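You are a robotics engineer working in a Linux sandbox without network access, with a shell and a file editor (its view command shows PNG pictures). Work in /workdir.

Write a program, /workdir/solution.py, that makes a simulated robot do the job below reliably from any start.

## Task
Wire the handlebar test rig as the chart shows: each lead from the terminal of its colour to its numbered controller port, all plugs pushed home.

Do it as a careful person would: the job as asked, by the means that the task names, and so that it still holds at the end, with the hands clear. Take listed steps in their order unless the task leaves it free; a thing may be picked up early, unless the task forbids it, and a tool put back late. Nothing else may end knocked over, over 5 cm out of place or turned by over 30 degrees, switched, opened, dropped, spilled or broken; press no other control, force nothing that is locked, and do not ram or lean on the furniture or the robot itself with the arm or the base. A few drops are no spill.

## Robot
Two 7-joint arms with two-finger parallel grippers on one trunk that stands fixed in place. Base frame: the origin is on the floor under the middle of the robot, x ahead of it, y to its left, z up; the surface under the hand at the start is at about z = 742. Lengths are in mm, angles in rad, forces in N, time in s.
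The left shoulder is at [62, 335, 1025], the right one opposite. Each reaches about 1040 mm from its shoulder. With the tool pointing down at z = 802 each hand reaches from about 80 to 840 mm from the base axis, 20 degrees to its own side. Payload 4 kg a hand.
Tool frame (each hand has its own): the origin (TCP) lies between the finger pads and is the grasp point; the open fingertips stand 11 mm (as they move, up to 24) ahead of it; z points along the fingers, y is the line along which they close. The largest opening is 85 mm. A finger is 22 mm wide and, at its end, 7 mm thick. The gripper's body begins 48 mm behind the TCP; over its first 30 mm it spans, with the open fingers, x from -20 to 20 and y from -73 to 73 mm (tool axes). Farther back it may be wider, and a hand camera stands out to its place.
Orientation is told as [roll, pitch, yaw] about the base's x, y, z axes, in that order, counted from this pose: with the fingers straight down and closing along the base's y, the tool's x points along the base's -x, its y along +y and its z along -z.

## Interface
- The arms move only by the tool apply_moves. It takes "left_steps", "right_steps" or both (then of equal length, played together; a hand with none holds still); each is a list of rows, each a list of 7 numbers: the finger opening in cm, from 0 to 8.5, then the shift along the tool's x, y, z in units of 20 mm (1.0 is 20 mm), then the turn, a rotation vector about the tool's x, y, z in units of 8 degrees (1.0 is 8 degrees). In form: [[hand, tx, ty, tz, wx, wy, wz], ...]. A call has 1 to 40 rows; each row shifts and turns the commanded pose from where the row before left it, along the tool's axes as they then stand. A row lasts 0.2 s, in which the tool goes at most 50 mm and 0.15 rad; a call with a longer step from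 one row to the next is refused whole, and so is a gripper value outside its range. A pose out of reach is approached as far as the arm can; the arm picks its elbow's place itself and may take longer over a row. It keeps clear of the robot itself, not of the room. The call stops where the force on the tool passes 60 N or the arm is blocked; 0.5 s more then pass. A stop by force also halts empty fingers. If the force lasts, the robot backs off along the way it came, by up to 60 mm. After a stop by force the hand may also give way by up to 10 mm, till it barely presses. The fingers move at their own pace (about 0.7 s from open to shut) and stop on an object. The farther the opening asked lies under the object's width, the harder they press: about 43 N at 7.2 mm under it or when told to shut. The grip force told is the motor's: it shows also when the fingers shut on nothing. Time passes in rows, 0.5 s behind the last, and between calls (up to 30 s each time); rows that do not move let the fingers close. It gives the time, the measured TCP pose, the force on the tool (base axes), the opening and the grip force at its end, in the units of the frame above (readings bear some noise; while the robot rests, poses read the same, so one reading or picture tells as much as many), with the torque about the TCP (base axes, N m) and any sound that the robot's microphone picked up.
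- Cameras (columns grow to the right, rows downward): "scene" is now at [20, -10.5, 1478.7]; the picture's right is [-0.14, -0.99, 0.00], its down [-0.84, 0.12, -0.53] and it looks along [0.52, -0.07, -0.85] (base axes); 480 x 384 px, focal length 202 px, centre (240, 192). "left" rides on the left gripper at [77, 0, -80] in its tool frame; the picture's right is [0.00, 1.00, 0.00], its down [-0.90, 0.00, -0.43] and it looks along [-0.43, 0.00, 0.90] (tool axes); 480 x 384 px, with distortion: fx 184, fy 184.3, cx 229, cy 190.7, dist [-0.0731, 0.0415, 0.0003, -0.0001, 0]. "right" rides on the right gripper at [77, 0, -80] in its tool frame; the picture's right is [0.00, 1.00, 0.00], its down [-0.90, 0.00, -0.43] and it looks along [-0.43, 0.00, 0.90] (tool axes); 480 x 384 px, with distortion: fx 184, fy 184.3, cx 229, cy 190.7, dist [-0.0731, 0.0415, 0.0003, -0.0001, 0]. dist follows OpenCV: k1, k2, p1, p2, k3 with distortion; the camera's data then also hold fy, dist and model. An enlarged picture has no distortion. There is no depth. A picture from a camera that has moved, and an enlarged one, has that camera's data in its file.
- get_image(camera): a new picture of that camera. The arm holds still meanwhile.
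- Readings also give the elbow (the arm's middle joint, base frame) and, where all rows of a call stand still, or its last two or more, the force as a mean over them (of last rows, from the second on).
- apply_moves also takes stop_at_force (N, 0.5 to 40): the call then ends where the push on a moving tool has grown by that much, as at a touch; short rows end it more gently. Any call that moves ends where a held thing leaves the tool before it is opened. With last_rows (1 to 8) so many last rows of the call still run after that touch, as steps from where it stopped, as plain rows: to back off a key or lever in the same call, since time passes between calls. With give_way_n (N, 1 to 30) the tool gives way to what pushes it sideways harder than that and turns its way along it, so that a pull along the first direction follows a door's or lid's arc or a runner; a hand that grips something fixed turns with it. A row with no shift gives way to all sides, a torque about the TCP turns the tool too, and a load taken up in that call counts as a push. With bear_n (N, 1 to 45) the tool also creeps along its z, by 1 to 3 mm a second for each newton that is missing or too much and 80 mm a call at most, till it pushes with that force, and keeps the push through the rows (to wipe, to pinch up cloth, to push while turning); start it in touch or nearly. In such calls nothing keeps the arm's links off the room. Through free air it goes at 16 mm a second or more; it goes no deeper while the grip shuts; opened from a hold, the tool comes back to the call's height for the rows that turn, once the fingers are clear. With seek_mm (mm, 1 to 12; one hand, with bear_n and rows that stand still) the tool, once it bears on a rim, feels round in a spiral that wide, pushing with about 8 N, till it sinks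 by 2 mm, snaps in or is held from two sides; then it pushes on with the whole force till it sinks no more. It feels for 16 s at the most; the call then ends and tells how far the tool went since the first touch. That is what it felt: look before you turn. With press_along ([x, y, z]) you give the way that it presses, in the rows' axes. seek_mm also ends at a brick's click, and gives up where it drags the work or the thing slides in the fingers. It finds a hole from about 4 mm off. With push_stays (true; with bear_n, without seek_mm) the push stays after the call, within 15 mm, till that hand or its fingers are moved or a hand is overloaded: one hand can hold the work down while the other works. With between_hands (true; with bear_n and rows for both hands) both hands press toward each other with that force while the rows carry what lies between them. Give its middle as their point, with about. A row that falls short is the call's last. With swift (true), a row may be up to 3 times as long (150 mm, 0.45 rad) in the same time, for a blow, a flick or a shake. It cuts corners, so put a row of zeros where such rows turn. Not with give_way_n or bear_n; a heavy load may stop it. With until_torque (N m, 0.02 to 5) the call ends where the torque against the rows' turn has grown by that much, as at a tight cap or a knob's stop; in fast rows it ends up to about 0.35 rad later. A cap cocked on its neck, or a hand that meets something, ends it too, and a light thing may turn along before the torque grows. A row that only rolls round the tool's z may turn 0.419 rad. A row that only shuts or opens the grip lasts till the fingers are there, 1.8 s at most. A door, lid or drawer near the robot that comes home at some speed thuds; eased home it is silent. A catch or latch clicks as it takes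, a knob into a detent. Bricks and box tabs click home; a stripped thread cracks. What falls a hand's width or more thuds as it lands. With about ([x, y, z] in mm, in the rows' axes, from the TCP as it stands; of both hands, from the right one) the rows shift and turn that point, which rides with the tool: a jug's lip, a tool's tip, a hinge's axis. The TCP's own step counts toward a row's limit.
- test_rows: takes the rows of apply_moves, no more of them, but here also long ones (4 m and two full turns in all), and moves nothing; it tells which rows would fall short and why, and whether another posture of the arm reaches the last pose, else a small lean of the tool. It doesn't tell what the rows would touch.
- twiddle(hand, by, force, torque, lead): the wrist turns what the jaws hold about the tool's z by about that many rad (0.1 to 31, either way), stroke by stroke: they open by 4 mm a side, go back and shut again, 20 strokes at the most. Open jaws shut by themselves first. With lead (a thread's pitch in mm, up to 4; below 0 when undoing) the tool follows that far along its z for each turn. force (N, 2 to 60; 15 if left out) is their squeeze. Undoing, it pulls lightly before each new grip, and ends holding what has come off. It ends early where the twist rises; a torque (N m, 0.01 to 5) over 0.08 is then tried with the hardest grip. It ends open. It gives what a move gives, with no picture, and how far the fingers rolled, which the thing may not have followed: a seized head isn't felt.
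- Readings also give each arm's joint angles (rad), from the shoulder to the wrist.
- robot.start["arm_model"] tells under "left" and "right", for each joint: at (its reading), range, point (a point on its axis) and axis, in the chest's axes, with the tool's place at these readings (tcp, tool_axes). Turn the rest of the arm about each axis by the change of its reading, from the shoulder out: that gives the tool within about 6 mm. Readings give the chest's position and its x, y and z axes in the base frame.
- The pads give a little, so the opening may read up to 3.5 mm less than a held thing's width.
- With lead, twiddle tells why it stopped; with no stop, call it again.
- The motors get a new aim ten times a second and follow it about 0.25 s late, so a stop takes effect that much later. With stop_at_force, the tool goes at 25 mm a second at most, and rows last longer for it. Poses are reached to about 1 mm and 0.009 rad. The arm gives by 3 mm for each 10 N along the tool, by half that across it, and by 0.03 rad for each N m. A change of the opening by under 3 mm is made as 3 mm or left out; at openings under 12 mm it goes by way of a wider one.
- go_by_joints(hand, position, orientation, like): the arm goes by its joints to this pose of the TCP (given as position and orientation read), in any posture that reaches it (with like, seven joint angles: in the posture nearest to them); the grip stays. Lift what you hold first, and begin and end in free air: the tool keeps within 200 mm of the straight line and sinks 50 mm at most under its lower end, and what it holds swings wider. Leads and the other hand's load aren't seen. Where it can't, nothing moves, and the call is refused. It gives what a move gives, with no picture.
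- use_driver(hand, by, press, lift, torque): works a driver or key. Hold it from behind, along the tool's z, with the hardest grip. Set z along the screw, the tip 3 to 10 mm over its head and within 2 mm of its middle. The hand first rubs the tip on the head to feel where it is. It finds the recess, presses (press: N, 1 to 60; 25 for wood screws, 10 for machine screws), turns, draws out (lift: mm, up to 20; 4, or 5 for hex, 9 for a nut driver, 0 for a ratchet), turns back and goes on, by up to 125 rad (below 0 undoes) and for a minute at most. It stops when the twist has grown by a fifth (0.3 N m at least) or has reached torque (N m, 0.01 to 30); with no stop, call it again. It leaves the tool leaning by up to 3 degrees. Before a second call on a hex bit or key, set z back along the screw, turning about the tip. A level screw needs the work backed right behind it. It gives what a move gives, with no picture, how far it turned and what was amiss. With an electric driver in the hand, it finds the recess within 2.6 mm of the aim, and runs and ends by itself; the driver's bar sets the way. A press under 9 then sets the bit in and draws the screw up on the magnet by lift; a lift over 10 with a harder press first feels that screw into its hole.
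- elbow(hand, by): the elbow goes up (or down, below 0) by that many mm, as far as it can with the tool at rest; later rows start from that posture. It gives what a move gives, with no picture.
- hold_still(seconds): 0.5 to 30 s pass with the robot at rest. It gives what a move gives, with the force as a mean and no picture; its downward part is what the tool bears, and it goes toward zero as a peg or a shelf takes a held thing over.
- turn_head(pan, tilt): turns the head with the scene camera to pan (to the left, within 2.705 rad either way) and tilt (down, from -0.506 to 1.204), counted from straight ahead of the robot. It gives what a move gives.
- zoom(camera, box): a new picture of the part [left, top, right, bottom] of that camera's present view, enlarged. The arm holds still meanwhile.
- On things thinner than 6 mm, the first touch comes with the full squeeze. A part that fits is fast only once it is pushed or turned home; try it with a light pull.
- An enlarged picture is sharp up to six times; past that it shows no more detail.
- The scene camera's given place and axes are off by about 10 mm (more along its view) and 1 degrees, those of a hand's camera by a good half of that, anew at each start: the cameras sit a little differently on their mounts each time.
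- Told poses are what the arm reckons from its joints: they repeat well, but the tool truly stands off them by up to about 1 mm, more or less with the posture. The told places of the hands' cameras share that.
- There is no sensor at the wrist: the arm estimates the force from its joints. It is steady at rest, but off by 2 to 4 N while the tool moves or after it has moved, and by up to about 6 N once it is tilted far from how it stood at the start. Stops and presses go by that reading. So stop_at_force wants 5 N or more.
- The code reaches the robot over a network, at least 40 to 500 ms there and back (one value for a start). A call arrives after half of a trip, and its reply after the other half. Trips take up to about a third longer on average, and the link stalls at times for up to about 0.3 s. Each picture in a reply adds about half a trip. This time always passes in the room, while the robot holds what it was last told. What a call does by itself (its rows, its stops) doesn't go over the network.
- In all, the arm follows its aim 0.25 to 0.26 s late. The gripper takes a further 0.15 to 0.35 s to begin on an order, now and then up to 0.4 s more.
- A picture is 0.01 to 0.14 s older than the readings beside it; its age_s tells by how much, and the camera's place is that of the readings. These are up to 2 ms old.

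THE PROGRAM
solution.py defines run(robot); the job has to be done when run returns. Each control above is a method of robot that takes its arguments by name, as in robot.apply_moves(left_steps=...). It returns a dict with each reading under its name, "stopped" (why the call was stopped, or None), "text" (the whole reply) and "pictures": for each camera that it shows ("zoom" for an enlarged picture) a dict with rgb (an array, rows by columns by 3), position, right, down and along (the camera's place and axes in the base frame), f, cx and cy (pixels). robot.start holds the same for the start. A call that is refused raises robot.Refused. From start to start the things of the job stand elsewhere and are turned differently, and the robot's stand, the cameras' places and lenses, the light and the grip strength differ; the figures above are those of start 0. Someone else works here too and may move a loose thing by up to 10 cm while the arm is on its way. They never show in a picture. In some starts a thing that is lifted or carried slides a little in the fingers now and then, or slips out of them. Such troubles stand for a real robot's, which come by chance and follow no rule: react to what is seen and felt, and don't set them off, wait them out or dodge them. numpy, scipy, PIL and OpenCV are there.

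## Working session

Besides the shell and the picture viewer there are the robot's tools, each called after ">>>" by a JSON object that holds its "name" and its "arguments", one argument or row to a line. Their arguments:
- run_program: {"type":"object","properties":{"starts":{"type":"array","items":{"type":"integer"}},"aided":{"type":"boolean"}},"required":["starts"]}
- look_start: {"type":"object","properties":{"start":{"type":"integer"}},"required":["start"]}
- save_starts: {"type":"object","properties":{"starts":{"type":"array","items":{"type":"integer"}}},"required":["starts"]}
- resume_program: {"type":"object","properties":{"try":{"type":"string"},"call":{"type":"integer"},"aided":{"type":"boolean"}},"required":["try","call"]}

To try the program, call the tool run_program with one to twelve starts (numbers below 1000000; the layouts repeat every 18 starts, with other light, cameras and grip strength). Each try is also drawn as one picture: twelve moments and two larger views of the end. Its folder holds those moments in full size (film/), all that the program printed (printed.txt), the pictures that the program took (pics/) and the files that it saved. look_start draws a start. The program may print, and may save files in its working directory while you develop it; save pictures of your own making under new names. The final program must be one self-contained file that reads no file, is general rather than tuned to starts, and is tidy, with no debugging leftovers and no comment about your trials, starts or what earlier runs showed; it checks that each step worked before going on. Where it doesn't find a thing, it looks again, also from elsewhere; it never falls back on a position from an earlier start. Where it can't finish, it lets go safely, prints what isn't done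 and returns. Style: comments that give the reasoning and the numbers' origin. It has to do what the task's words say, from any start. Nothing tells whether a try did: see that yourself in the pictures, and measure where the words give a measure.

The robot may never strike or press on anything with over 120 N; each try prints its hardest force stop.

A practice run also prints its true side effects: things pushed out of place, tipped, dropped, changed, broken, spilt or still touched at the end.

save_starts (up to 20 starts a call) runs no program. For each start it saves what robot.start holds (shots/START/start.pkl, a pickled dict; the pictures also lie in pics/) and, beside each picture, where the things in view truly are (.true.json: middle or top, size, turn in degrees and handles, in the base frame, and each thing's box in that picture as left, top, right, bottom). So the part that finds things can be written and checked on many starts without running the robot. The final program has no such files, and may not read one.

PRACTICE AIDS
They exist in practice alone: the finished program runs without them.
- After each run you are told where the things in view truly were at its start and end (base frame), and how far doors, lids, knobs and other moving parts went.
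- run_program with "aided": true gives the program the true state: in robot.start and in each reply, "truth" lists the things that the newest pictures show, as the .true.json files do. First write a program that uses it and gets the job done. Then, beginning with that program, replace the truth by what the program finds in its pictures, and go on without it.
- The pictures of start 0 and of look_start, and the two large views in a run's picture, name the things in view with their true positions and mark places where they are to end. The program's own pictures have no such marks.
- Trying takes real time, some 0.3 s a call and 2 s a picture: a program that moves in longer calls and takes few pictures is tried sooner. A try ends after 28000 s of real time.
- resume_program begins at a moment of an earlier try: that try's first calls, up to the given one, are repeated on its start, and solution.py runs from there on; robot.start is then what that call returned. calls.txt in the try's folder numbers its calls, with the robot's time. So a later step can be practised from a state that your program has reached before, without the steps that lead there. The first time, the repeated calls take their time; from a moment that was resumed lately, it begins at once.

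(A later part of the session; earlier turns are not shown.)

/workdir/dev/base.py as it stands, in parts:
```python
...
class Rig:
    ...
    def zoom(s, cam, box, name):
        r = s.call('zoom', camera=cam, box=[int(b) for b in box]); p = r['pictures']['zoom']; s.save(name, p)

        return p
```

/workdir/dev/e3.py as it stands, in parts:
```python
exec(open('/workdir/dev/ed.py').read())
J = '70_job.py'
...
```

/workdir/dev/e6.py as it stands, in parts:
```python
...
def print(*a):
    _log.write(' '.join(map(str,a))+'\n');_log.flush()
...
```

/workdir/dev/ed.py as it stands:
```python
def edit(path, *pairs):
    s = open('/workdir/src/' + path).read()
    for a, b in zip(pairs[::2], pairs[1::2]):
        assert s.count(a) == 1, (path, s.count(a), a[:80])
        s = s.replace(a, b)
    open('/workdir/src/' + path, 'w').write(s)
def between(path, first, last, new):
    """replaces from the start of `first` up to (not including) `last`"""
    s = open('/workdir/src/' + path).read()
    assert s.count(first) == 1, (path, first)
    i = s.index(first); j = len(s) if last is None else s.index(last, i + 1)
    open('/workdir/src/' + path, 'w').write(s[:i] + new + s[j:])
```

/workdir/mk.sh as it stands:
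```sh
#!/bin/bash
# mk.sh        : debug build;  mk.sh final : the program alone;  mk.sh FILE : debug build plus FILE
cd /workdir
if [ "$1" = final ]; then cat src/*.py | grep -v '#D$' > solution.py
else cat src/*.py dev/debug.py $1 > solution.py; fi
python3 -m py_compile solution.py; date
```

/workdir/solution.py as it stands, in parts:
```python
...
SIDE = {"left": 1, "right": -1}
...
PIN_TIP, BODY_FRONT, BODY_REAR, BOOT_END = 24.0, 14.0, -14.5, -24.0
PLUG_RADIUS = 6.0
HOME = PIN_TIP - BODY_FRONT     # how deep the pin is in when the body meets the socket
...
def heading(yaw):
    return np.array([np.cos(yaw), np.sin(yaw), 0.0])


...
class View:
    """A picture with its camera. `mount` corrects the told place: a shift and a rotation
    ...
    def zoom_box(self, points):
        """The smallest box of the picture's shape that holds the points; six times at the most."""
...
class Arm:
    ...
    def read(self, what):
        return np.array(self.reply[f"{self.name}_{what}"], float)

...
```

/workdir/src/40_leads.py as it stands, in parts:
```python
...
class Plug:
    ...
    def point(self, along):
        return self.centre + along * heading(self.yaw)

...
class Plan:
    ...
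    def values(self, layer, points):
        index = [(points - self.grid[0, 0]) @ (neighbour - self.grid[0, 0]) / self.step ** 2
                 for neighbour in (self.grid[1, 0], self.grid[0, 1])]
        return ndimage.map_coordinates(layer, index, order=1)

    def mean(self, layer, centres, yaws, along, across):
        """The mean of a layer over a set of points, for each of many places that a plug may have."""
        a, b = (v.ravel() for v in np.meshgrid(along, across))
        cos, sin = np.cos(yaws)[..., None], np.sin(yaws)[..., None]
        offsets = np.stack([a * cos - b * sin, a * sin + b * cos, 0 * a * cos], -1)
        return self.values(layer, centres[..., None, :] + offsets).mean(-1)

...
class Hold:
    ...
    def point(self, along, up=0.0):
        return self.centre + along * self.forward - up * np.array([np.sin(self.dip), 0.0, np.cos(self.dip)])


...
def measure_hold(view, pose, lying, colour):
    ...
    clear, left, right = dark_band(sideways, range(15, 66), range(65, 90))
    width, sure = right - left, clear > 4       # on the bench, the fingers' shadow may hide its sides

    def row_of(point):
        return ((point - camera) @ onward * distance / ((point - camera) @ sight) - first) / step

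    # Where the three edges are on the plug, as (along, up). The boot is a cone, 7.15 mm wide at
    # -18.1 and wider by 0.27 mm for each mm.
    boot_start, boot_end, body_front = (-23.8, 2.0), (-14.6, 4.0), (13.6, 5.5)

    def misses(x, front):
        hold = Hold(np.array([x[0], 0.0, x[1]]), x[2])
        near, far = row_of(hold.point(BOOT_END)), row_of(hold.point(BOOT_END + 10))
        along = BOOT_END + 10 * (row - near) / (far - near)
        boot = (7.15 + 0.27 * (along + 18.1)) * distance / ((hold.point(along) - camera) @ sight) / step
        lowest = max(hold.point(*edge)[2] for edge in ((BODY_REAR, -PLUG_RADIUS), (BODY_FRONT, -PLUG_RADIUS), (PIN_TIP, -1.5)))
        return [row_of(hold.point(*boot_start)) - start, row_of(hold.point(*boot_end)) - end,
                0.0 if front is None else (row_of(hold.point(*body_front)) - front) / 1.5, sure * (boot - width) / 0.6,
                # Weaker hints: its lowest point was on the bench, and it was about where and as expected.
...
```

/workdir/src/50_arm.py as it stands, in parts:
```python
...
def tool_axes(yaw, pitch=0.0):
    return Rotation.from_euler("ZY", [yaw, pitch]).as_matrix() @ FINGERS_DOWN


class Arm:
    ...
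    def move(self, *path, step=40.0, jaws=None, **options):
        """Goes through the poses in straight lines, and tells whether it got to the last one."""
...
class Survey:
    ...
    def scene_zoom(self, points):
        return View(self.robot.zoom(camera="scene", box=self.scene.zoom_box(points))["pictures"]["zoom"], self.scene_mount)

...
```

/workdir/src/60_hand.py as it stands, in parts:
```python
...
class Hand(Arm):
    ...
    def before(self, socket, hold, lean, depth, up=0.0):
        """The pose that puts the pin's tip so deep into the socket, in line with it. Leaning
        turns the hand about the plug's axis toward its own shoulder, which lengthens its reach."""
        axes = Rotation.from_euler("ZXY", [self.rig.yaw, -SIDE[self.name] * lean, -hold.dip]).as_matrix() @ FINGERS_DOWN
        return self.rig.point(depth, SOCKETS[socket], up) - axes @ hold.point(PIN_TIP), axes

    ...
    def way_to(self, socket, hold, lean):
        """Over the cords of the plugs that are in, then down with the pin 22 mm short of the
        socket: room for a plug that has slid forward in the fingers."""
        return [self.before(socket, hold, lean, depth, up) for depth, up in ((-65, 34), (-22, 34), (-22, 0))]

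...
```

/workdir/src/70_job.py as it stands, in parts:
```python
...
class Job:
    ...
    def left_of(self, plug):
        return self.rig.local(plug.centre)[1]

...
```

```bash
cd /workdir && sed -n 860,1230p solution.py
```

```text
        """Where the held plug would lie if it were set straight down."""
        position, axes = self.aim
        yaw = bearing(-axes[:, 0])
        return Plug(colour, position - GRIP_AT * heading(yaw), yaw)

    def raised(self, height):
        """The present pose, but with the fingertips so high above the bench."""
        return np.r_[self.aim[0][:2], self.rig.bench + FINGERTIP + height], self.aim[1]

    def before(self, socket, hold, lean, depth, up=0.0):
        """The pose that puts the pin's tip so deep into the socket, in line with it. Leaning
        turns the hand about the plug's axis toward its own shoulder, which lengthens its reach."""
        axes = Rotation.from_euler("ZXY", [self.rig.yaw, -SIDE[self.name] * lean, -hold.dip]).as_matrix() @ FINGERS_DOWN
        return self.rig.point(depth, SOCKETS[socket], up) - axes @ hold.point(PIN_TIP), axes

    def aloft(self, point, up):
        """A pose high over a point. The hand points away from the shoulder and leans so that the
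        wrist is 380 mm from it. Nearer, the upper arm would pass through the upright, and the arm
        would come down again wound up to the end of its first joint."""
        lean = np.arcsin(np.clip((apart(point, self.shoulder) - 380) / WRIST, 0, 0.84))
        return np.r_[point[:2], self.rig.bench + up], tool_axes(bearing(point - self.shoulder), -lean)

    def way_out(self, plug, spot, onward):
        """Up, till the whole lead has slid from under whatever lies on it. The plug first goes nose
        up and toward the rig, where a wired cord that rides on its tail is drawn straight down off
        it. Then over the spot and down in an arc round it, which lays the lead out on top of all.
        The arc keeps the cord stretched and draws the other plug flat; else it may stay on its pin."""
        near_rig = self.rig.point(-55, self.rig.local(plug.centre)[1])
        return [self.aloft(near_rig, 180), self.aloft(near_rig - 70 * heading(self.rig.yaw), HANGING),
                *(self.aloft(spot + far * onward, up) for far, up in ((0, HANGING), (0, 455), (265, 380), (470, 150)))]

    def way_to(self, socket, hold, lean):
        """Over the cords of the plugs that are in, then down with the pin 22 mm short of the
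        socket: room for a plug that has slid forward in the fingers."""
        return [self.before(socket, hold, lean, depth, up) for depth, up in ((-65, 34), (-22, 34), (-22, 0))]

    def reach_for(self, socket, lean):
        """The poses that plugging in may call for. A plug that sits nose up takes the wrist
        farther out, and the arm has to aim well past home to push."""
        hold = lying_hold(1.0, dip=-0.1)
        return self.way_to(socket, hold, lean) + [self.before(socket, hold, lean, 35), self.before(socket, hold, lean, HOME, 30)]

    def can_grip(self, plug, flip=0.0, then=()):
        """Whether the fingers clear the rig's base board (it juts out 15 mm), the camera clears
        the handlebar (45 mm in), and the arm reaches the plug and the poses that are to follow.
        The wrist's last joint runs out when the hand turns far inward, so 0.2 rad are kept to spare."""
        position, axes = self.over(plug, 1, flip)
        tips = position + np.array([[x, y, 0] for x in (-FINGER_HALF_WIDTH, FINGER_HALF_WIDTH)
                                    for y in (-JAWS / 2 - FINGER_THICKNESS, JAWS / 2 + FINGER_THICKNESS)]) @ axes.T
        if self.rig.local(tips)[:, 0].max() > -18 or self.rig.local(position + 105 * axes[:, 0])[0] > 25:
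            return False
        spare = self.over(plug, HOVER, flip - 0.2 * SIDE[self.name])
        return self.can_follow([spare, self.over(plug, 1, flip), self.over(plug, CARRY, flip), *then])

    def gently(self, *path):
        """Moves with a stop at 8 N: twice the force reading's error, and no harm to a caught cord.
        Tilting the hand adds to that error, some 7 N a radian. After a stop it goes back the way it
        came, which slackens and unwinds that cord."""
        passed = [self.aim]
        for pose in path:
            tilt = np.linalg.norm(pose[1][:, 2] - self.aim[1][:, 2])
            arrived = self.move(pose, step=20.0, stop_at_force=float(8 + 7 * tilt))
            if self.reply["stopped"] or (pose is path[-1] and not arrived):
                self.move(*reversed(passed), step=20.0, stop_at_force=15.0)
                raise Snagged("the hand was stopped on its way")
            passed.append(self.aim)

    def touch_down(self):
        """Lowers the fingers from close above till they touch, and tells at what height that is."""
        self.move(self.raised(-4), step=4.0, stop_at_force=5.0)
        if abs(self.height) < 2.0 and not self.holding:     # a cord under them would make it 4
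            self.floor = self.height
        return self.height

    def look_down(self, point, yaw, level, aside=0.0):
        """A close plan of the surroundings of a point. With the hand 50 mm beyond it, the camera
        is nearly straight above it; but the fingers don't go over the rig."""
        lookout = np.r_[point[:2], self.rig.bench + FINGERTIP + HOVER] + 50 * heading(yaw) + aside * leftward(yaw)
        lookout -= max(0.0, self.rig.local(lookout)[0] + 10) * heading(self.rig.yaw)
        self.move((lookout, tool_axes(yaw)), jaws=JAWS, step=48.0)
        middle = np.r_[point[:2], level]
        view = self.look_at(plane_grid(middle, heading(yaw), (-55, 55), leftward(yaw), (-55, 55), 110))
        return Plan([view], middle, yaw, (-110, 90), (-100, 100), 0.5)

    def looks_down(self, point, yaw, level):
        """Plans from above and, if asked for, from aside: a cord in the air then hides another part."""
        return (self.look_down(point, yaw, level, aside * SIDE[self.name]) for aside in (0.0, 45.0))

    def find_again(self, plug, flip):
        for plan in self.looks_down(plug.centre, plug.yaw + flip, self.rig.bench + PLUG_RADIUS):
            near = [found for found in plan.plugs(plug.colour)
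                    if apart(found.centre, plug.centre) < 30 and abs(wrap(found.yaw - plug.yaw)) < 0.8]
            if near:        # a lead's two plugs may lie side by side, so nearness counts as well
                return max(near, key=lambda found: found.score - apart(found.centre, plug.centre) / 50), plan
        raise Missing(plug.centre)

    def find_cord(self, cord, eye, flip):
        """A cord may arch high over the bench, so it is sought all along the line of sight from
        the eye that saw it first. Gives the lowest place where it is, and the height of that."""
        point = cord.point(GRIP_AT)
        sight = point + np.arange(-6, 75, 2)[:, None] * (eye - point) / (eye - point)[2]
        plan = self.look_down(sight[15], cord.yaw + flip, point[2])
        seen = plan.values(cv2.blur(plan.maps[cord.colour], (9, 9)), plan.view.onto_level(sight, point[2]))
        if seen.max() < 0.3:
            raise Trouble("the cord is not where it seemed to be")
        found = sight[np.argmax(seen > 0.8 * seen.max())]
        return cord.moved(found - point), found[2] - self.rig.bench

    def come_down(self, plug, flip, plan, room):
        """Brings the open fingers over the plug. Where a cord is in their way, they come down shut
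        at the nearest free place, slide over the plug and open there: that brushes it aside. They
        go up to 12 mm too far at first, since a cord springs back. Gives that place, from the plug."""
        length = (GRIP_AT - FINGER_HALF_WIDTH, GRIP_AT + FINGER_HALF_WIDTH)
        skim = self.floor + SKIM
        if plan.values(room, plug.patch(length, JAWS / 2 + FINGER_THICKNESS)).min() > 2 or plan.on_top(plug):
            self.move(self.over(plug, CARRY, flip))
            self.gently(self.over(plug, skim + 4, flip))
            return np.zeros(3)
        shifts = plane_grid(np.zeros(3), heading(plug.yaw), (-45, 45), leftward(plug.yaw), (-45, 45), 3.0)
        for shift in sorted(shifts.reshape(-1, 3), key=np.linalg.norm):
            tips = plug.moved(shift).patch(length, FINGER_THICKNESS)
            if plan.values(room, tips).min() > 3.5 and self.rig.local(tips)[..., 0].max() < -25:
                self.move(self.over(plug.moved(shift), CARRY, flip), jaws=0.0)
                self.set_jaws(0.0)
                beyond = -12 * shift / max(np.linalg.norm(shift), 12)
                self.gently(*(self.over(plug.moved(by), skim, flip) for by in (shift, beyond, 0)))
                self.set_jaws(JAWS)
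                return shift
        raise Trouble("there is no room for the fingers")

    def grip(self, plug, height, flip):
        self.move(self.over(plug, height, flip), jaws=JAWS)
        self.set_jaws(0.0)
        self.lying = lying_hold(height)

    def take(self, plug, flip=0.0):
        """Grips the plug and lifts it."""
        plug, plan = self.find_again(plug, flip)
        along, across = ((plan.grid - plug.centre) @ axis for axis in (heading(plug.yaw), leftward(plug.yaw)))
        itself = (np.abs(across) < 10) & (along > -45) & (along < PIN_TIP + 4)
        room = plan.room(np.maximum(plan.others[plug.colour], plan.maps[plug.colour] * ~itself), SOCKET_HEIGHT)
        from_ahead = self.come_down(plug, flip, plan, room) @ heading(plug.yaw) > 1

        # The pads have to reach down to the plug's widest part. Standing on one cord, they still do.
        lowest = self.touch_down() + 1
        if lowest > PLUG_RADIUS + 1.5:
            raise Trouble("the fingers came down on something")
        self.grip(plug, lowest, flip)
        if self.read("opening") > 13.2 and lowest < 3:
            # The body is 12 to 13 mm wide, so a cord is caught beside it; from 4.5 mm up the pads miss that.
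            self.grip(plug, 4.5, flip)
        if not 11.0 < self.read("opening") < 14.0:
            raise Trouble("the fingers did not close on the plug")
        if not flip:
            self.see_hold(plug.colour)

        # A cord across its nose or tail would ride up on it, so it is first drawn from under that;
        # but no nearer to the rig than the plugs that are in allow. One that lay across its middle
        # is now at the end that it was brushed to.
        nose, tail = ((0, PIN_TIP), -25), ((BOOT_END, 0), 35)
        for part, slide in (tail, nose) if from_ahead else (nose, tail):
            if plan.values(room, plug.patch(part, PLUG_RADIUS)).min() < 4:
                goal = self.aim[0] + slide * heading(plug.yaw) + UP
                inward = self.rig.local(np.array([goal, self.aim[0]]))[:, 0]
                goal -= max(0.0, inward[0] - max(inward[1], CLEAR_OF_PLUGS)) * heading(self.rig.yaw)
                self.gently((goal, self.aim[1]))
                break
        self.gently(self.raised(CARRY))

    def look_in_hand(self):
        position, axes = self.pose
        return self.look_at(position + np.array([[x, y, 19.0] for x in (-55, 32) for y in (-20, 20)]) @ axes.T)

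    def see_hold(self, colour):
        if not self.holding:
            raise Trouble("the plug has slipped from the fingers")
        hold = measure_hold(self.look_in_hand(), self.pose, self.lying, colour)
        if hold is None:
            raise Trouble("the plug is not cleanly in the fingers")
        return hold

    def depth(self, hold):
        """How far the pin's tip is past the rig's front."""
        position, axes = self.pose
        return self.rig.local(position + axes @ hold.point(PIN_TIP))[0]

    def depth_in(self, colour, socket):
        """How deep the pin is in the socket, or 0 if it is elsewhere. The hold is measured anew, since
        the plug may have slid in the fingers; under load that is good to some 4 mm."""
        hold = self.see_hold(colour)
        position, axes = self.pose
        inward, left, up = self.rig.local(position + axes @ hold.point(PIN_TIP))
        return inward if inward < HOME + 5 and np.hypot(left - SOCKETS[socket], up) < 5 else 0.0

    def brace(self):
        """Swings the elbow aside, with the tool at rest, till the wrist can bear a full push. Its
        hinge gives way at 9 N m, so 45 N may act on it with a lever of 200 mm at the most."""
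        for _ in range(5):
            (position, axes), elbow = self.pose, self.read("elbow")
            hinge = np.cross(position - elbow, axes[:, 2])
            lever = abs(hinge @ np.cross(heading(self.rig.yaw), WRIST * axes[:, 2])) / np.linalg.norm(hinge)
            if lever < 200 or elbow[2] < self.shoulder[2] + 100 or self.snapped:
                return
            self.reply = self.robot.elbow(hand=self.name, by=-25)

    def push(self, socket, hold, lean):
        """Pushes straight in till the plug is home or will not go on, and tells whether it snapped.
        The arm gives like a spring, so each 5 mm of aim adds some 7 N. It also swerves and turns, which
        would jam the pin. So each step makes up for that turn, yields to the force across by the arm's
        own 0.3 mm a newton, and comes back to the line on which the pin went in, lest the plug buckle.
        The snap comes up to 2 mm before home, so one more step follows."""
        inward, aside, turn, line = heading(self.rig.yaw), np.zeros(3), np.eye(3), None
        snapped = arrived = False
        for aim in np.arange(max(5, self.depth(hold) + 3), 41, 5):
            position, axes = self.before(socket, hold, lean, aim)
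            moved = self.move((position + aside + (axes - turn @ axes) @ hold.point(PIN_TIP), turn @ axes), step=3.0)
            if not arrived and self.read("wrist_force") @ inward < -20:
                self.brace()
            force = self.read("wrist_force")
            snapped |= self.snapped
            on_the_rim = force @ inward < -12 and self.depth(hold) < 0.8
            if arrived or on_the_rim or not moved or not self.holding:
                break
            arrived = snapped or self.depth(hold) > HOME
            off = self.pose[0] - position + (self.pose[1] - axes) @ hold.centre
            line = off if line is None else line
            aside += 0.3 * force - (off - line)
            aside -= aside @ inward * inward
            turn = axes @ self.pose[1].T @ turn
        return snapped

    def seek(self, hold):
        """Feels round for the hole, then pushes with the 45 N that a plug takes at the most."""
        self.relax()
        self.reply = self.robot.apply_moves(**{f"{self.name}_steps": [[0.0] * 7] * 2},
                                            bear_n=45, seek_mm=5, press_along=hold.forward.tolist())
        self.aim = self.pose
        return self.snapped

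    def seat(self, colour, socket, lean):
        """Pushes the held plug home and lets go of it."""
        # Lining up a badly tilted plug would bring the hand to the bench, to the handlebar or out of
        # reach; and fingers that stand out past the body would meet the rig before it is home.
        hold = self.see_hold(colour)
        corners = np.array([[-FINGER_HALF_WIDTH, 0, z] for z in (-5, FINGERTIP)])
        if (not -0.25 < hold.dip < 0.4 or ((corners - hold.centre) @ hold.forward).max() > BODY_FRONT - 1
                or not self.can_follow([self.before(socket, hold, lean, 30)])):
            raise Trouble("the plug sits badly in the fingers")
        if self.depth(hold) < -6:
            self.gently(self.before(socket, hold, lean, -12))
        depth = HOME if self.push(socket, hold, lean) else self.depth_in(colour, socket)
        if depth < HOME - 1:
            depth = HOME if self.seek(hold) else self.depth_in(colour, socket)
        self.relax()
        if depth <= 3:
            raise Trouble("the pin does not find the hole")
        self.set_jaws(JAWS - 1)
        self.shift(-50 * self.aim[1][:, 2] - 5 * heading(self.rig.yaw), stop_at_force=10.0)
        self.aim = self.pose        # after a seek the rows count from a few mm off the last aim
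        if depth < HOME - 1:        # it stays in; the next look finds it, and the nearer hand takes it anew
            raise Trouble("the plug sticks half way")

    def reseat(self, colour, socket, gap):
        """Grips a plug that stands out of its socket, where it is, and pushes it home."""
        lean = next((lean for lean in LEANS if self.can_follow(self.reach_for(socket, lean))), LEANS[-1])
        self.lying = lying_hold(1.0)
        position, axes = self.before(socket, self.lying, lean, HOME - gap)
        self.move((position - 45 * axes[:, 2], axes), jaws=JAWS - 2)
        self.gently((position, axes))
        self.set_jaws(0.0)
        self.seat(colour, socket, lean)

    def drag(self, cord, pull, flip, eye):
        """Pinches a cord, draws it along low down, and lets go."""
        cord, height = self.find_cord(cord, eye, flip)
        self.move(self.over(cord, HOVER, flip), jaws=JAWS - 4)
        self.gently(self.over(cord, max(height - 15, 12), flip))
        if height < 25:     # a higher one is between the pads by now
            if self.touch_down() > 6:
                raise Trouble("the fingers came down on something")
            self.move(self.raised(self.height + 0.6))
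        self.set_jaws(0.0)
        if not self.holding:
            raise Trouble("the fingers did not close on the cord")
        self.gently(self.raised(max(self.height, 5)), self.over(cord.moved(pull), 5, flip))
        self.let_go()

    def lower(self, spot, flip=0.0):
        """Brings what the hand holds close above a spot, with the fingers straight down."""
        self.gently(self.raised(max(self.height, CARRY)), self.over(spot, CARRY, flip), self.over(spot, 20, flip))

    def let_go(self):
        """Opens, wide enough for a plug that swings round to come free."""
        self.shift(UP)
        self.set_jaws(36.0 if self.holding else JAWS)


# ---------------------------------------------------------------- the job

ARM_REACH = (350.0, 715.0)      # from the shoulder, seen from above, with the fingers pointing down
FIELD = ((-290.0, -70.0), (-320.0, 385.0))      # the clear part of the bench, in the rig's coordinates
EDGE, LEFT_EDGE = -350.0, 400.0     # where the bench ends in front and on the left
MAX_GAP = 2.0           # a plug that is home is seen within this of its socket
MAX_STEPS = 60          # ten would do; the rest is for setbacks


class Job:
    def __init__(self, robot):
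        self.robot = robot
        self.hands = [Hand(robot, name) for name in SIDE]
        self.lookouts = [None, *self.hands]     # the first one's camera looks at the bench; None is the head
        self.survey = self.rig = self.plan = None
        self.wired = {}             # socket: how far its plug stands short of home
        self.loose = {}             # colour of an unfinished lead: its plugs on the bench, from right to left
        self.colour = None          # the lead in work
        self.setbacks = Counter()   # by colour, since its last success
        self.reseats = Counter()    # by socket
        self.stuck = set()          # colours whose plug is to be drawn elsewhere before the next attempt
        self.phantoms = []          # places where a seeming plug proved to be none
        self.pinched = []           # places where a cord was pinched, so as not to repeat what didn't help

    def sockets(self, colour):
        """The two sockets of a lead, from right to left."""
        return sorted((colour, self.survey.chart[colour]), key=SOCKETS.get)

    def vacant(self, colour):
        return [socket for socket in self.sockets(colour) if socket not in self.wired]

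    def anchors(self, colour):
        """Where the cord leaves plugs that are already in."""
        return [self.rig.point(BOOT_END - BODY_FRONT, SOCKETS[socket]) for socket in self.sockets(colour)
                if socket in self.wired]

    def left_of(self, plug):
        return self.rig.local(plug.centre)[1]

    def in_field(self, points):
        local = self.rig.local(points)
        return np.all([(local[..., k] >= low) & (local[..., k] <= high) for k, (low, high) in enumerate(FIELD)], axis=0)

    def in_bay(self, points):
        """Whether points lie where a finished lead may fence them off: within the reach of its cord,
        and between its sockets or, for its bulge, up to 15 mm beside them."""
        inward, left, _ = np.moveaxis(self.rig.local(points), -1, 0)
        inside = np.zeros(inward.shape, bool)
        for colour in set(COLOURS) - set(self.loose):
            low, high = (SOCKETS[socket] for socket in self.sockets(colour))
            way = sum(np.hypot(inward - BOOT_END + BODY_FRONT, left - end) for end in (low, high))
            inside |= (way < CORD_LENGTH) & (left > low - 15) & (left < high + 15)
        return inside

    def nearest_first(self, point):
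        return sorted(self.hands, key=lambda hand: apart(point, hand.shoulder))

    # ------------------------------------------------------------ looking

    def overview(self):
        """Looks at the bench with the hands out of the way. Gives the (colour, socket) that don't
        look as they should: a cord may have pulled a plug out, or one may have slipped half in."""
        for hand in self.hands:
            hand.park()
        views = self.survey.bench_views(self.lookouts[0])
        lying = self.rig.point(0, 0, PLUG_RADIUS - SOCKET_HEIGHT)
        self.plan = Plan(views, lying, self.rig.yaw, (-400, 0), (-480, 500), 1.0)
        fronts = Plan(views, self.rig.origin, self.rig.yaw, (-90, 10), (-300, 390), 1.0)
        doubtful = []
        for colour in COLOURS:
            for socket in self.sockets(colour):
                gap = fronts.gap(colour, self.rig, socket)
                if socket in self.wired and gap is not None and gap <= MAX_GAP:
                    self.wired[socket] = gap
```

```bash
cd /workdir && sed -n 1230,1570p solution.py
```

```text
                    self.wired[socket] = gap
                elif socket in self.wired or gap is not None:
                    doubtful.append((colour, socket))
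        return doubtful

    def inspect(self, colour, socket):
        """Looks at a socket from close above, and pushes its plug home unless that is known and
        seen to be so. Tells whether anything was touched."""
        self.colour = colour
        point = self.rig.point(-20, SOCKETS[socket])
        hand = self.nearest_first(point)[0]
        gaps = (plan.gap(colour, hand.rig, socket) for plan in hand.looks_down(point, self.rig.yaw, hand.rig.origin[2]))
        gap = next((gap for gap in gaps if gap is not None), None)
        known = self.wired.pop(socket, None) is not None
        if gap is not None and (gap > MAX_GAP or not known) and self.reseats[socket] < 3:
            self.reseats[socket] += 1
            hand.reseat(colour, socket, gap)
            self.wired[socket] = 0.0
            return True
        if gap is not None and known:
            self.wired[socket] = gap
        hand.park()
        return False

    def believed(self, plug):
        """A loose plug has to be on the bench, and to look the more like one, the more often a
        closer look at that place has shown none."""
        inward, left, _ = self.rig.local(plug.centre)
        doubts = sum(apart(plug.centre, point) < 15 for point in self.phantoms)
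        return EDGE < inward < -15 and left < LEFT_EDGE and plug.score > 0.3 + 0.4 * doubts

    def loose_plugs(self, colour):
        """The likeliest plugs on the bench, as many as the lead still has to have there. Other
        things stand to the right of the field; there a plug only counts if its cord leads to it."""
        found = []
        for plug in self.plan.plugs(colour):
            if len(self.cord_of(plug)) < 12:
                plug.score *= 0.6       # no 60 mm of cord behind it: more likely some other thing
            if self.believed(plug) and self.left_of(plug) > FIELD[1][0] - 30:
                found.append(plug)
        return sorted(sorted(found, key=lambda plug: -plug.score)[:len(self.vacant(colour))], key=self.left_of)

    def lost_end(self, colour):
        """The cord's course, from the end at which no plug is seen. It is traced both ways from
        the longest piece that shows. If none does, the next look is taken from elsewhere."""
        seen = cv2.blur(self.plan.maps[colour], (3, 3)) * self.in_field(self.plan.grid)
        if seen.max() < 0.3:
            self.lookouts.append(self.lookouts.pop(0))
            raise Trouble("the lead is not to be seen")
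        parts, _ = ndimage.label(seen > 0.5 * seen.max())
        points = self.plan.grid[parts == np.bincount(parts[parts > 0]).argmax()]
        seed = points[len(points) // 2]
        yaws = np.radians(np.arange(0, 180, 6))
        yaw = yaws[self.plan.mean(self.plan.maps[colour], seed, yaws, np.arange(-12, 13, 3), [0]).argmax()]
        trail = np.r_[self.plan.trace(colour, seed, yaw)[:0:-1], self.plan.trace(colour, seed, yaw + np.pi)]
        known = self.anchors(colour) + [plug.point(BOOT_END) for plug in self.loose[colour]]
        return max((trail, trail[::-1]), key=lambda way: min((apart(way[0], point) for point in known), default=0))

    def search(self, colour, point):
        """Looks from close above round a point; gives a further loose plug of the lead, or none."""
        hand = self.nearest_first(point)[0]
        plan = hand.look_down(point, self.rig.yaw, self.rig.bench + PLUG_RADIUS)
        hand.park()
        # A plug that is in shows within 45 mm of its anchor, being higher than the plan's level.
        return [plug for plug in plan.plugs(colour) if self.believed(plug)
                and all(apart(plug.centre, other.centre) > 11 for other in self.loose[colour])
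                and all(apart(plug.centre, anchor) > 45 for anchor in self.anchors(colour))][:1]

    # ------------------------------------------------------------ choosing

    def next_colour(self):
        """A lead that is carried along sweeps the loose ones that it passes, so those nearest to
        their sockets go first. But a lead that is begun is finished, unless it has had four setbacks."""
        places = {colour: np.mean([self.left_of(plug) for plug in plugs]) for colour, plugs in self.loose.items() if plugs}

        def sweep(colour):
            if colour not in places:
                return 0.0
            start, goal = places[colour], np.mean([SOCKETS[socket] for socket in self.sockets(colour)])
            passed = [place for place in places.values() if (place - start) * (goal - place) > 0]
            return sum(abs(goal - place) for place in passed) + 0.2 * abs(goal - start)
        return min(self.loose, key=lambda colour: (self.setbacks[colour] // 4, len(self.vacant(colour)), sweep(colour)))

    def spots(self, colour, near, hand):
        """Places to lay a plug, facing the rig, within the reach of the hand and of the cord, and well
        off the edge. Room for the fingers (up to 26 mm all round) counts ten times as much as nearness."""
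        room = self.plan.room(np.maximum(self.plan.others[colour], self.plan.maps[colour]), 18)
        centres = self.plan.grid[::10, ::10].reshape(-1, 3)
        reach = apart(centres, hand.shoulder)
        good = self.in_field(centres) & (reach > ARM_REACH[0]) & (reach < ARM_REACH[1])
        good &= self.rig.local(centres)[:, 0] > EDGE + 95
        for anchor in self.anchors(colour):
            good &= apart(centres, anchor) < CORD_LENGTH - 70
        centres = centres[good]
        free = np.min([self.plan.values(room, centres + along * heading(self.rig.yaw)) for along in (-20, 0, 20)], axis=0)
        cost = apart(centres, near) - 10 * np.minimum(free, 26)
        return [Plug(colour, centre, self.rig.yaw) for centre in centres[np.argsort(cost)]]

    def under_wiring(self, plug):
        """Whether a plug that is in is over the place where the fingers would go."""
        inward, left, _ = self.rig.local(plug.point(GRIP_AT))
        return inward > CLEAR_OF_PLUGS and any(abs(left - SOCKETS[socket]) < 36 for socket in self.wired)

    def pinch_cost(self, colour, trail, k, room):
        """How bad the k-th point of a cord is for pinching it. It should be near the plug, and leave
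        the fingers 18 mm of room, also from the rest of that cord. In a bay they can't move freely;
        nearer to the rig than 62 mm they meet the plugs that are in; and within 130 mm of its own
        socket a cord still hangs in the air."""
        rest = np.delete(trail, slice(max(k - 8, 0), k + 9), axis=0)
        free = min(self.plan.values(room, trail[k:k + 1])[0], np.min(apart(rest, trail[k]) - 2, initial=18))
        cost = 0.3 * k - 2 * free + 10 * self.in_bay(trail[k]) + 30 * (self.rig.local(trail[k])[0] > -62)
        cost += sum(0.3 * max(130 - apart(trail[k], anchor), 0) for anchor in self.anchors(colour))
        return cost + sum(10 * (apart(trail[k], point) < 15) for point in self.pinched)

    def pull_costs(self, colour, trail, k, pulls, room):
        """How bad each pull at the k-th point of a cord is. The plug is taken to follow like the
        end of a chain with links of 15 mm. All weights are in mm of room round that plug."""
        chain = np.r_[trail[k::-3], [trail[0] + 4 * (trail[0] - trail[1])]]     # the last point is the plug's body
        links, start = apart(chain[1:], chain[:-1]), chain[-1]
        chain = np.repeat(chain[:, None], len(pulls), axis=1)
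        crossed = np.zeros(len(pulls))
        for _ in range(24):
            chain[0] += pulls / 24
            crossed = np.maximum(crossed, 16 - self.plan.values(room, chain[0]))
            for j, link in enumerate(links):
                toward = chain[j + 1] - chain[j]
                chain[j + 1] = chain[j] + toward * link / np.maximum(np.linalg.norm(toward, axis=1, keepdims=True), link)
        fingers, body, nose = chain[0], chain[-1], (chain[-1] - chain[-2]) / links[-1]

        # The plug should have moved, and lie free, out of the bays and facing the rig.
        cost = -0.3 * np.minimum(apart(body, start), 60) - np.minimum(self.plan.values(room, body), 28)
        cost += 8 * self.in_bay(body) - 6 * nose @ heading(self.rig.yaw) + 50 * ~self.in_field(body)
        # The fingers should cross no other cord, and neither push their own together, which kinks
        # and twists it, nor draw it taut.
        squeeze = (apart(trail, trail[k]) - apart(trail, fingers[:, None])).max(1)
        cost += 0.03 * np.linalg.norm(pulls, axis=1) + crossed + 0.15 * np.maximum(squeeze, 0)
        for anchor in self.anchors(colour):
            cost += 100 * (apart(fingers, anchor) > CORD_LENGTH - 5 * k - 30)
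        return cost + 100 * ~self.in_field(fingers)

    def tows(self, colour, trail):
        """Ways to draw the plug at the head of the trail into the open, the best first:
        (the piece of cord to pinch, the pull)."""
        room = self.plan.room(self.plan.others[colour], SOCKET_HEIGHT)
        for plug in self.loose[colour]:
            if apart(plug.point(BOOT_END), trail[0]) > 10:      # the lead's other plug is in the way as well
                room = np.minimum(room, apart(self.plan.grid, plug.centre) - BODY_FRONT)
        pulls = np.array([length * heading(yaw) for length in (50, 80, 120) for yaw in np.radians(np.arange(0, 360, 15))])
        if self.rig.local(trail[0])[0] < EDGE:
            # A wired lead can hang over the edge by 160 mm. Unless all that is drawn up at once, it slips back.
            pulls = np.array([self.rig.point(200, left) - self.rig.origin for left in range(-150, 151, 30)])
        ways = []
        for k in range(3, len(trail) - 2, 3):
            if EDGE + 25 < self.rig.local(trail[k])[0] < -45:       # on the bench, and off the rig's base board
                yaw = bearing(trail[k - 2] - trail[k + 2])
                cord = Plug(colour, trail[k] - GRIP_AT * heading(yaw), yaw)
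                costs = self.pinch_cost(colour, trail, k, room) + self.pull_costs(colour, trail, k, pulls, room)
                ways += [(costs[j], cord, pulls[j]) for j in np.argsort(costs)[:2]]
        return [way[1:] for way in sorted(ways, key=lambda way: way[0])]

    def buried(self, colour):
        """Whether a lead that is still quite loose may lie under a wired cord, would be drawn over
        one on its way to its sockets, or has a plug out of sight."""
        plugs = self.loose[colour]
        points = [point for plug in plugs for point in self.cord_of(plug)]
        for plug, socket in zip(plugs, self.sockets(colour)):
            points += list(np.linspace(plug.centre, self.rig.point(-65, SOCKETS[socket]), 12))
        return not self.anchors(colour) and (len(plugs) < 2 or self.in_bay(np.array(points)).any())

    def choices(self, colour):
        """The plugs that may be taken next and the sockets that they may go to, the best first."""
        # The left plug is for the left socket, so that the cord doesn't cross itself; and the
        # one that leads the way goes first, so that it isn't dragged over the other.
        plugs, sockets = self.loose[colour], self.vacant(colour)
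        if np.mean([SOCKETS[socket] for socket in sockets]) > np.mean([self.left_of(plug) for plug in plugs]):
            plugs, sockets = plugs[::-1], sockets[::-1]
        if not self.buried(colour):
            return plugs[:1], sockets[:1]

        # A buried lead is laid out anew, so either plug will do. The better one has room for the
        # fingers and is outside the bay: lifted from inside, the lead may throw that cord over itself.
        room = self.plan.room(self.plan.others[colour], SOCKET_HEIGHT)

        def freedom(plug):
            free = self.plan.values(room, plug.patch((BOOT_END, PIN_TIP), 1)).min()
            return min(free, 16) - 10 * self.in_bay(plug.centre) - 50 * self.under_wiring(plug)
        return sorted(plugs, key=freedom, reverse=True), sockets

    def way_out(self, hand, plug, socket, onward):
        """The poses that free a buried lead; else none. Carried straight off, it would wind the
        wired cord round the fingers."""
        if not self.buried(plug.colour):
            return []
        # Its other plug is to lie 270 mm to the side of the socket, which leaves the cord slack. It
        # is set down 80 mm short of there, as it is drawn on that far, and 30 mm clear of the edge.
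        other, = set(self.sockets(plug.colour)) - {socket}
        aside = np.sign(SOCKETS[other] - SOCKETS[socket])
        spots = self.spots(plug.colour, self.rig.point(-230, SOCKETS[socket] + 270 * aside), hand)
        spots = (spot.moved(80 * aside * leftward(self.rig.yaw)) for spot in spots)
        spot = next(spot.centre for spot in spots if FIELD[1][0] < self.left_of(spot) < LEFT_EDGE - 30)
        way = hand.way_out(plug, spot, heading(bearing(self.rig.point(-160, SOCKETS[socket]) - spot)))
        return way if hand.can_grip(plug, then=way + onward) else []

    # ------------------------------------------------------------ acting

    def connect(self, plug, sockets):
        """Takes the plug to one of the sockets, if one hand can do both; as upright as may be."""
        for lean, socket in itertools.product(LEANS, sockets):
            for hand in self.nearest_first((plug.centre + self.rig.socket(socket)) / 2):
                if hand.can_grip(plug, then=hand.reach_for(socket, lean)):
                    way_out = self.way_out(hand, plug, socket, hand.reach_for(socket, lean))
                    hand.take(plug)
                    hand.gently(*way_out, *hand.way_to(socket, hand.lying, lean))
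                    hand.seat(plug.colour, socket, lean)
                    self.wired[socket] = 0.0
                    self.setbacks[plug.colour] = 0
                    return True
        return False

    def relay(self, plug, near):
        """Lays the plug down at a good place near a point, if a hand can."""
        for flip in (0.0, np.pi):
            for hand in self.nearest_first(plug.centre):
                if not hand.can_grip(plug, flip):
                    continue
                for spot in self.spots(plug.colour, near, hand)[:60:6]:
                    if hand.can_grip(plug, flip, [hand.over(spot, CARRY, flip), hand.over(spot, 1, flip)]):
                        hand.take(plug, flip)
                        hand.lower(spot, flip)
                        hand.touch_down()
                        hand.let_go()
                        return True
        return False

    def tow(self, colour, trail):
        """Draws the plug at the head of the trail into the open by its cord."""
        for cord, pull in self.tows(colour, trail)[:10]:
            for hand, flip in itertools.product(self.nearest_first(cord.centre), (0.0, np.pi)):
                if hand.can_grip(cord, flip, [hand.over(cord.moved(pull), 1, flip)]):
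                    self.pinched.append(cord.centre)
                    hand.drag(cord, pull, flip, self.plan.view.position)
                    return
        raise Trouble("no hand gets at the cord")

    def cord_of(self, plug):
        return self.plan.trace(plug.colour, plug.point(BOOT_END), plug.yaw + np.pi)

    def advance(self, colour):
        """One step toward wiring this lead. A plug that is not seen is sought at the cord's end. Where
        none is to be had, or one has snagged or failed twice, it is drawn elsewhere by its cord."""
        self.colour = colour
        if len(self.loose[colour]) < len(self.vacant(colour)):
            trail = self.lost_end(colour)
            self.loose[colour] = sorted(self.loose[colour] + self.search(colour, trail[0]), key=self.left_of)
            if not self.loose[colour]:
                self.tow(colour, trail)
                return

        plugs, sockets = self.choices(colour)
        if colour not in self.stuck and not self.under_wiring(plugs[0]):
            try:
                if any(self.connect(plug, sockets) for plug in plugs if not self.under_wiring(plug)):
                    return
                if self.relay(plugs[0], self.rig.point(-140, SOCKETS[sockets[0]])):
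                    return
            except Missing as missing:
                self.phantoms.append(missing.place)
                raise
            except Trouble as trouble:
                if isinstance(trouble, Snagged) or self.setbacks[colour] % 2:
                    self.stuck.add(colour)
                raise
        self.stuck.discard(colour)
        self.tow(colour, self.cord_of(plugs[0]))

    def free_hands(self, snagged=False):
        """Lays down what a hand holds: at a free place, or where it is if its cord won't follow."""
        for hand in self.hands:
            if hand.parked or self.plan is None:
                continue
            if hand.holding and hand.height > 10:
                hand.relax()
                inward = hand.rig.local(hand.pose[0])[0]
                hand.shift(min(0.0, -70 - inward) * heading(hand.rig.yaw), step=4.0)    # out from between the sockets
                here = hand.beneath(self.colour)
                spots = [] if snagged else self.spots(self.colour, here.centre - 50 * heading(hand.rig.yaw), hand)
                for centre in [spot.centre for spot in spots[:1]] + [here.centre]:
                    with suppress(Trouble):
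                        hand.lower(Plug(self.colour, centre, here.yaw))
                        break
                hand.touch_down()
            hand.let_go()

    def step(self):
        """One look and one deed. Tells whether there was anything left to do."""
        for colour, socket in self.overview():
            if self.inspect(colour, socket):
                return True
        self.loose = {colour: self.loose_plugs(colour) for colour in COLOURS if self.vacant(colour)}
        if self.loose:
            self.advance(self.next_colour())
        return bool(self.loose)

    def work(self):
        self.survey = Survey(self.robot, self.hands)
        self.rig = self.survey.rig
        for _ in range(MAX_STEPS):
            try:
                if not self.step():
                    return
            except (Trouble, self.robot.Refused) as trouble:
                print(f"Setback with the {self.colour} lead: {trouble}.")
                self.setbacks[self.colour] += 1
                self.free_hands(isinstance(trouble, Snagged))
        raise Trouble("too many setbacks")

    def report(self):
        if self.survey is None:
            print("Not done: no lead is wired.")
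            return
        for colour in COLOURS:
            port = self.survey.chart[colour]
            undone = [name for socket, name in ((colour, "its terminal"), (port, f"port {port}"))
                      if self.wired.get(socket, np.inf) > MAX_GAP]
            if undone:
                print(f"Not done: the {colour} lead is not home in {' and '.join(undone)}.")
            else:
                print(f"The {colour} lead runs from its terminal to port {port}; both plugs are home.")


def run(robot):
    job = Job(robot)
    try:
        job.work()
    except (Trouble, robot.Refused) as trouble:
        print(f"Giving up: {trouble}.")
        with suppress(Trouble, robot.Refused):
            job.free_hands()
            for hand in job.hands:
                hand.park()
    job.report()
```

```bash
cd /workdir && awk 'length>120{print FILENAME":"FNR": "length}' src/*.py | while read l; do f=$(echo $l|cut -d: -f1); n=$(echo $l|cut -d: -f2); line=$(sed -n ${n}p $f); case "$line" in *'#D') ;; *) echo "$l"; echo "$line";; esac; done
grep -n -i -E 'log\(|#D|debug|trial|truth|open\(|pickle' solution.py
python3 - <<'E'
import ast,re,collections
src=open('/workdir/solution.py').read()
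t=ast.parse(src)
words=collections.Counter(re.findall(r'[A-Za-z_][A-Za-z_0-9]*',src))
for n in ast.walk(t):
    if isinstance(n,(ast.FunctionDef,ast.ClassDef)) and words[n.name]<2: print('unused def',n.name)
for n in t.body:
    if isinstance(n,ast.Assign):
        for x in ast.walk(n.targets[0]):
            if isinstance(x,ast.Name) and words[x.id]<2: print('unused const',x.id)
st=set();ld=set()
for n in ast.walk(t):
    if isinstance(n,ast.Attribute): (st if isinstance(n.ctx,ast.Store) else ld).add(n.attr)
print('attrs never read',st-ld)
for f in ast.walk(t):
    if isinstance(f,ast.FunctionDef):
        s={x.id for x in ast.walk(f) if isinstance(x,ast.Name) and isinstance(x.ctx,ast.Store)}|{a.arg for a in f.args.args}
        l={x.id for x in ast.walk(f) if isinstance(x,ast.Name) and isinstance(x.ctx,ast.Load)}
        if s-l-{'_','self'}: print(f.name,s-l-{'_','self'})
E
```

```text
src/40_leads.py:236: 127
        lowest = max(hold.point(*edge)[2] for edge in ((BODY_REAR, -PLUG_RADIUS), (BODY_FRONT, -PLUG_RADIUS), (PIN_TIP, -1.5)))
src/50_arm.py:142: 123
        return View(self.robot.zoom(camera="scene", box=self.scene.zoom_box(points))["pictures"]["zoom"], self.scene_mount)
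src/50_arm.py:151: 124
        arm.move((self.rig.point(-240, 30 + 50 * SIDE[arm.name], 340), tool_axes(self.rig.yaw, np.radians(-10))), jaws=85.0)
src/50_arm.py:200: 128
        close = [(40, 40, -25, 0, 90), (90, 5, -20, 25, 90), (90, 5, -20, -25, 90), (110, 0, -8, 0, 90), (140, -10, -45, 0, 90)]
src/50_arm.py:225: 124
                self.scene_zoom([self.rig.point(0, left - width), self.rig.point(0, left + width)]) for left in (170, -100)]
src/60_hand.py:89: 129
        return self.way_to(socket, hold, lean) + [self.before(socket, hold, lean, 35), self.before(socket, hold, lean, HOME, 30)]
src/70_job.py:150: 123
        places = {colour: np.mean([self.left_of(plug) for plug in plugs]) for colour, plugs in self.loose.items() if plugs}
src/70_job.py:171: 122
        free = np.min([self.plan.values(room, centres + along * heading(self.rig.yaw)) for along in (-20, 0, 20)], axis=0)
src/70_job.py:203: 121
                chain[j + 1] = chain[j] + toward * link / np.maximum(np.linalg.norm(toward, axis=1, keepdims=True), link)
src/70_job.py:224: 122
        pulls = np.array([length * heading(yaw) for length in (50, 80, 120) for yaw in np.radians(np.arange(0, 360, 15))])
215:    light = cv2.GaussianBlur(np.log(image.max(-1) + 10), (0, 0), 1.0)
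537:    line = np.log(strip[:, 72:89] + 12).mean(1)
unused def run
attrs never read set()
__init__ {'layer'}
```

```bash
cd /workdir && cp -r src dev/old/src_v9 && python3 - <<'E'
exec(open('/workdir/dev/ed.py').read())
edit('40_leads.py','''        lowest = max(hold.point(*edge)[2] for edge in ((BODY_REAR, -PLUG_RADIUS), (BODY_FRONT, -PLUG_RADIUS), (PIN_TIP, -1.5)))
''','''        lowest = max(hold.point(*edge)[2] for edge in underside)
''','''    boot_start, boot_end, body_front = (-23.8, 2.0), (-14.6, 4.0), (13.6, 5.5)
''','''    boot_start, boot_end, body_front = (-23.8, 2.0), (-14.6, 4.0), (13.6, 5.5)
    underside = (BODY_REAR, -PLUG_RADIUS), (BODY_FRONT, -PLUG_RADIUS), (PIN_TIP, -1.5)
''')
edit('50_arm.py','''        return View(self.robot.zoom(camera="scene", box=self.scene.zoom_box(points))["pictures"]["zoom"], self.scene_mount)
''','''        reply = self.robot.zoom(camera="scene", box=self.scene.zoom_box(points))
        return View(reply["pictures"]["zoom"], self.scene_mount)
''','''        arm.move((self.rig.point(-240, 30 + 50 * SIDE[arm.name], 340), tool_axes(self.rig.yaw, np.radians(-10))), jaws=85.0)
''','''        lookout = self.rig.point(-240, 30 + 50 * SIDE[arm.name], 340)
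        arm.move((lookout, tool_axes(self.rig.yaw, np.radians(-10))), jaws=85.0)
''','''        close = [(40, 40, -25, 0, 90), (90, 5, -20, 25, 90), (90, 5, -20, -25, 90), (110, 0, -8, 0, 90), (140, -10, -45, 0, 90)]
''','''        close = [(40, 40, -25, 0, 90), (90, 5, -20, 25, 90), (90, 5, -20, -25, 90), (110, 0, -8, 0, 90),
                 (140, -10, -45, 0, 90)]
''','''                self.scene_zoom([self.rig.point(0, left - width), self.rig.point(0, left + width)]) for left in (170, -100)]
''','''                self.scene_zoom([self.rig.point(0, left + by) for by in (-width, width)]) for left in (170, -100)]
''')
edit('60_hand.py','''        return self.way_to(socket, hold, lean) + [self.before(socket, hold, lean, 35), self.before(socket, hold, lean, HOME, 30)]
''','''        return [*self.way_to(socket, hold, lean), self.before(socket, hold, lean, 35),
                self.before(socket, hold, lean, HOME, 30)]
''')
edit('70_job.py','''        places = {colour: np.mean([self.left_of(plug) for plug in plugs]) for colour, plugs in self.loose.items() if plugs}
''','''        places = {colour: np.mean([self.left_of(plug) for plug in plugs])
                  for colour, plugs in self.loose.items() if plugs}
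''','''        free = np.min([self.plan.values(room, centres + along * heading(self.rig.yaw)) for along in (-20, 0, 20)], axis=0)
''','''        free = np.min([self.plan.values(room, centres + along * heading(self.rig.yaw))
                       for along in (-20, 0, 20)], axis=0)
''','''                chain[j + 1] = chain[j] + toward * link / np.maximum(np.linalg.norm(toward, axis=1, keepdims=True), link)
''','''                length = np.linalg.norm(toward, axis=1, keepdims=True)
                chain[j + 1] = chain[j] + toward * link / np.maximum(length, link)
''','''        pulls = np.array([length * heading(yaw) for length in (50, 80, 120) for yaw in np.radians(np.arange(0, 360, 15))])
''','''        pulls = np.array([length * heading(yaw) for length in (50, 80, 120)
                          for yaw in np.radians(np.arange(0, 360, 15))])
''')
E
./mk.sh final; awk 'length>120' solution.py | wc -l; cp solution.py dev/old/final_1.py
```

```text
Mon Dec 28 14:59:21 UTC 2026
0
```

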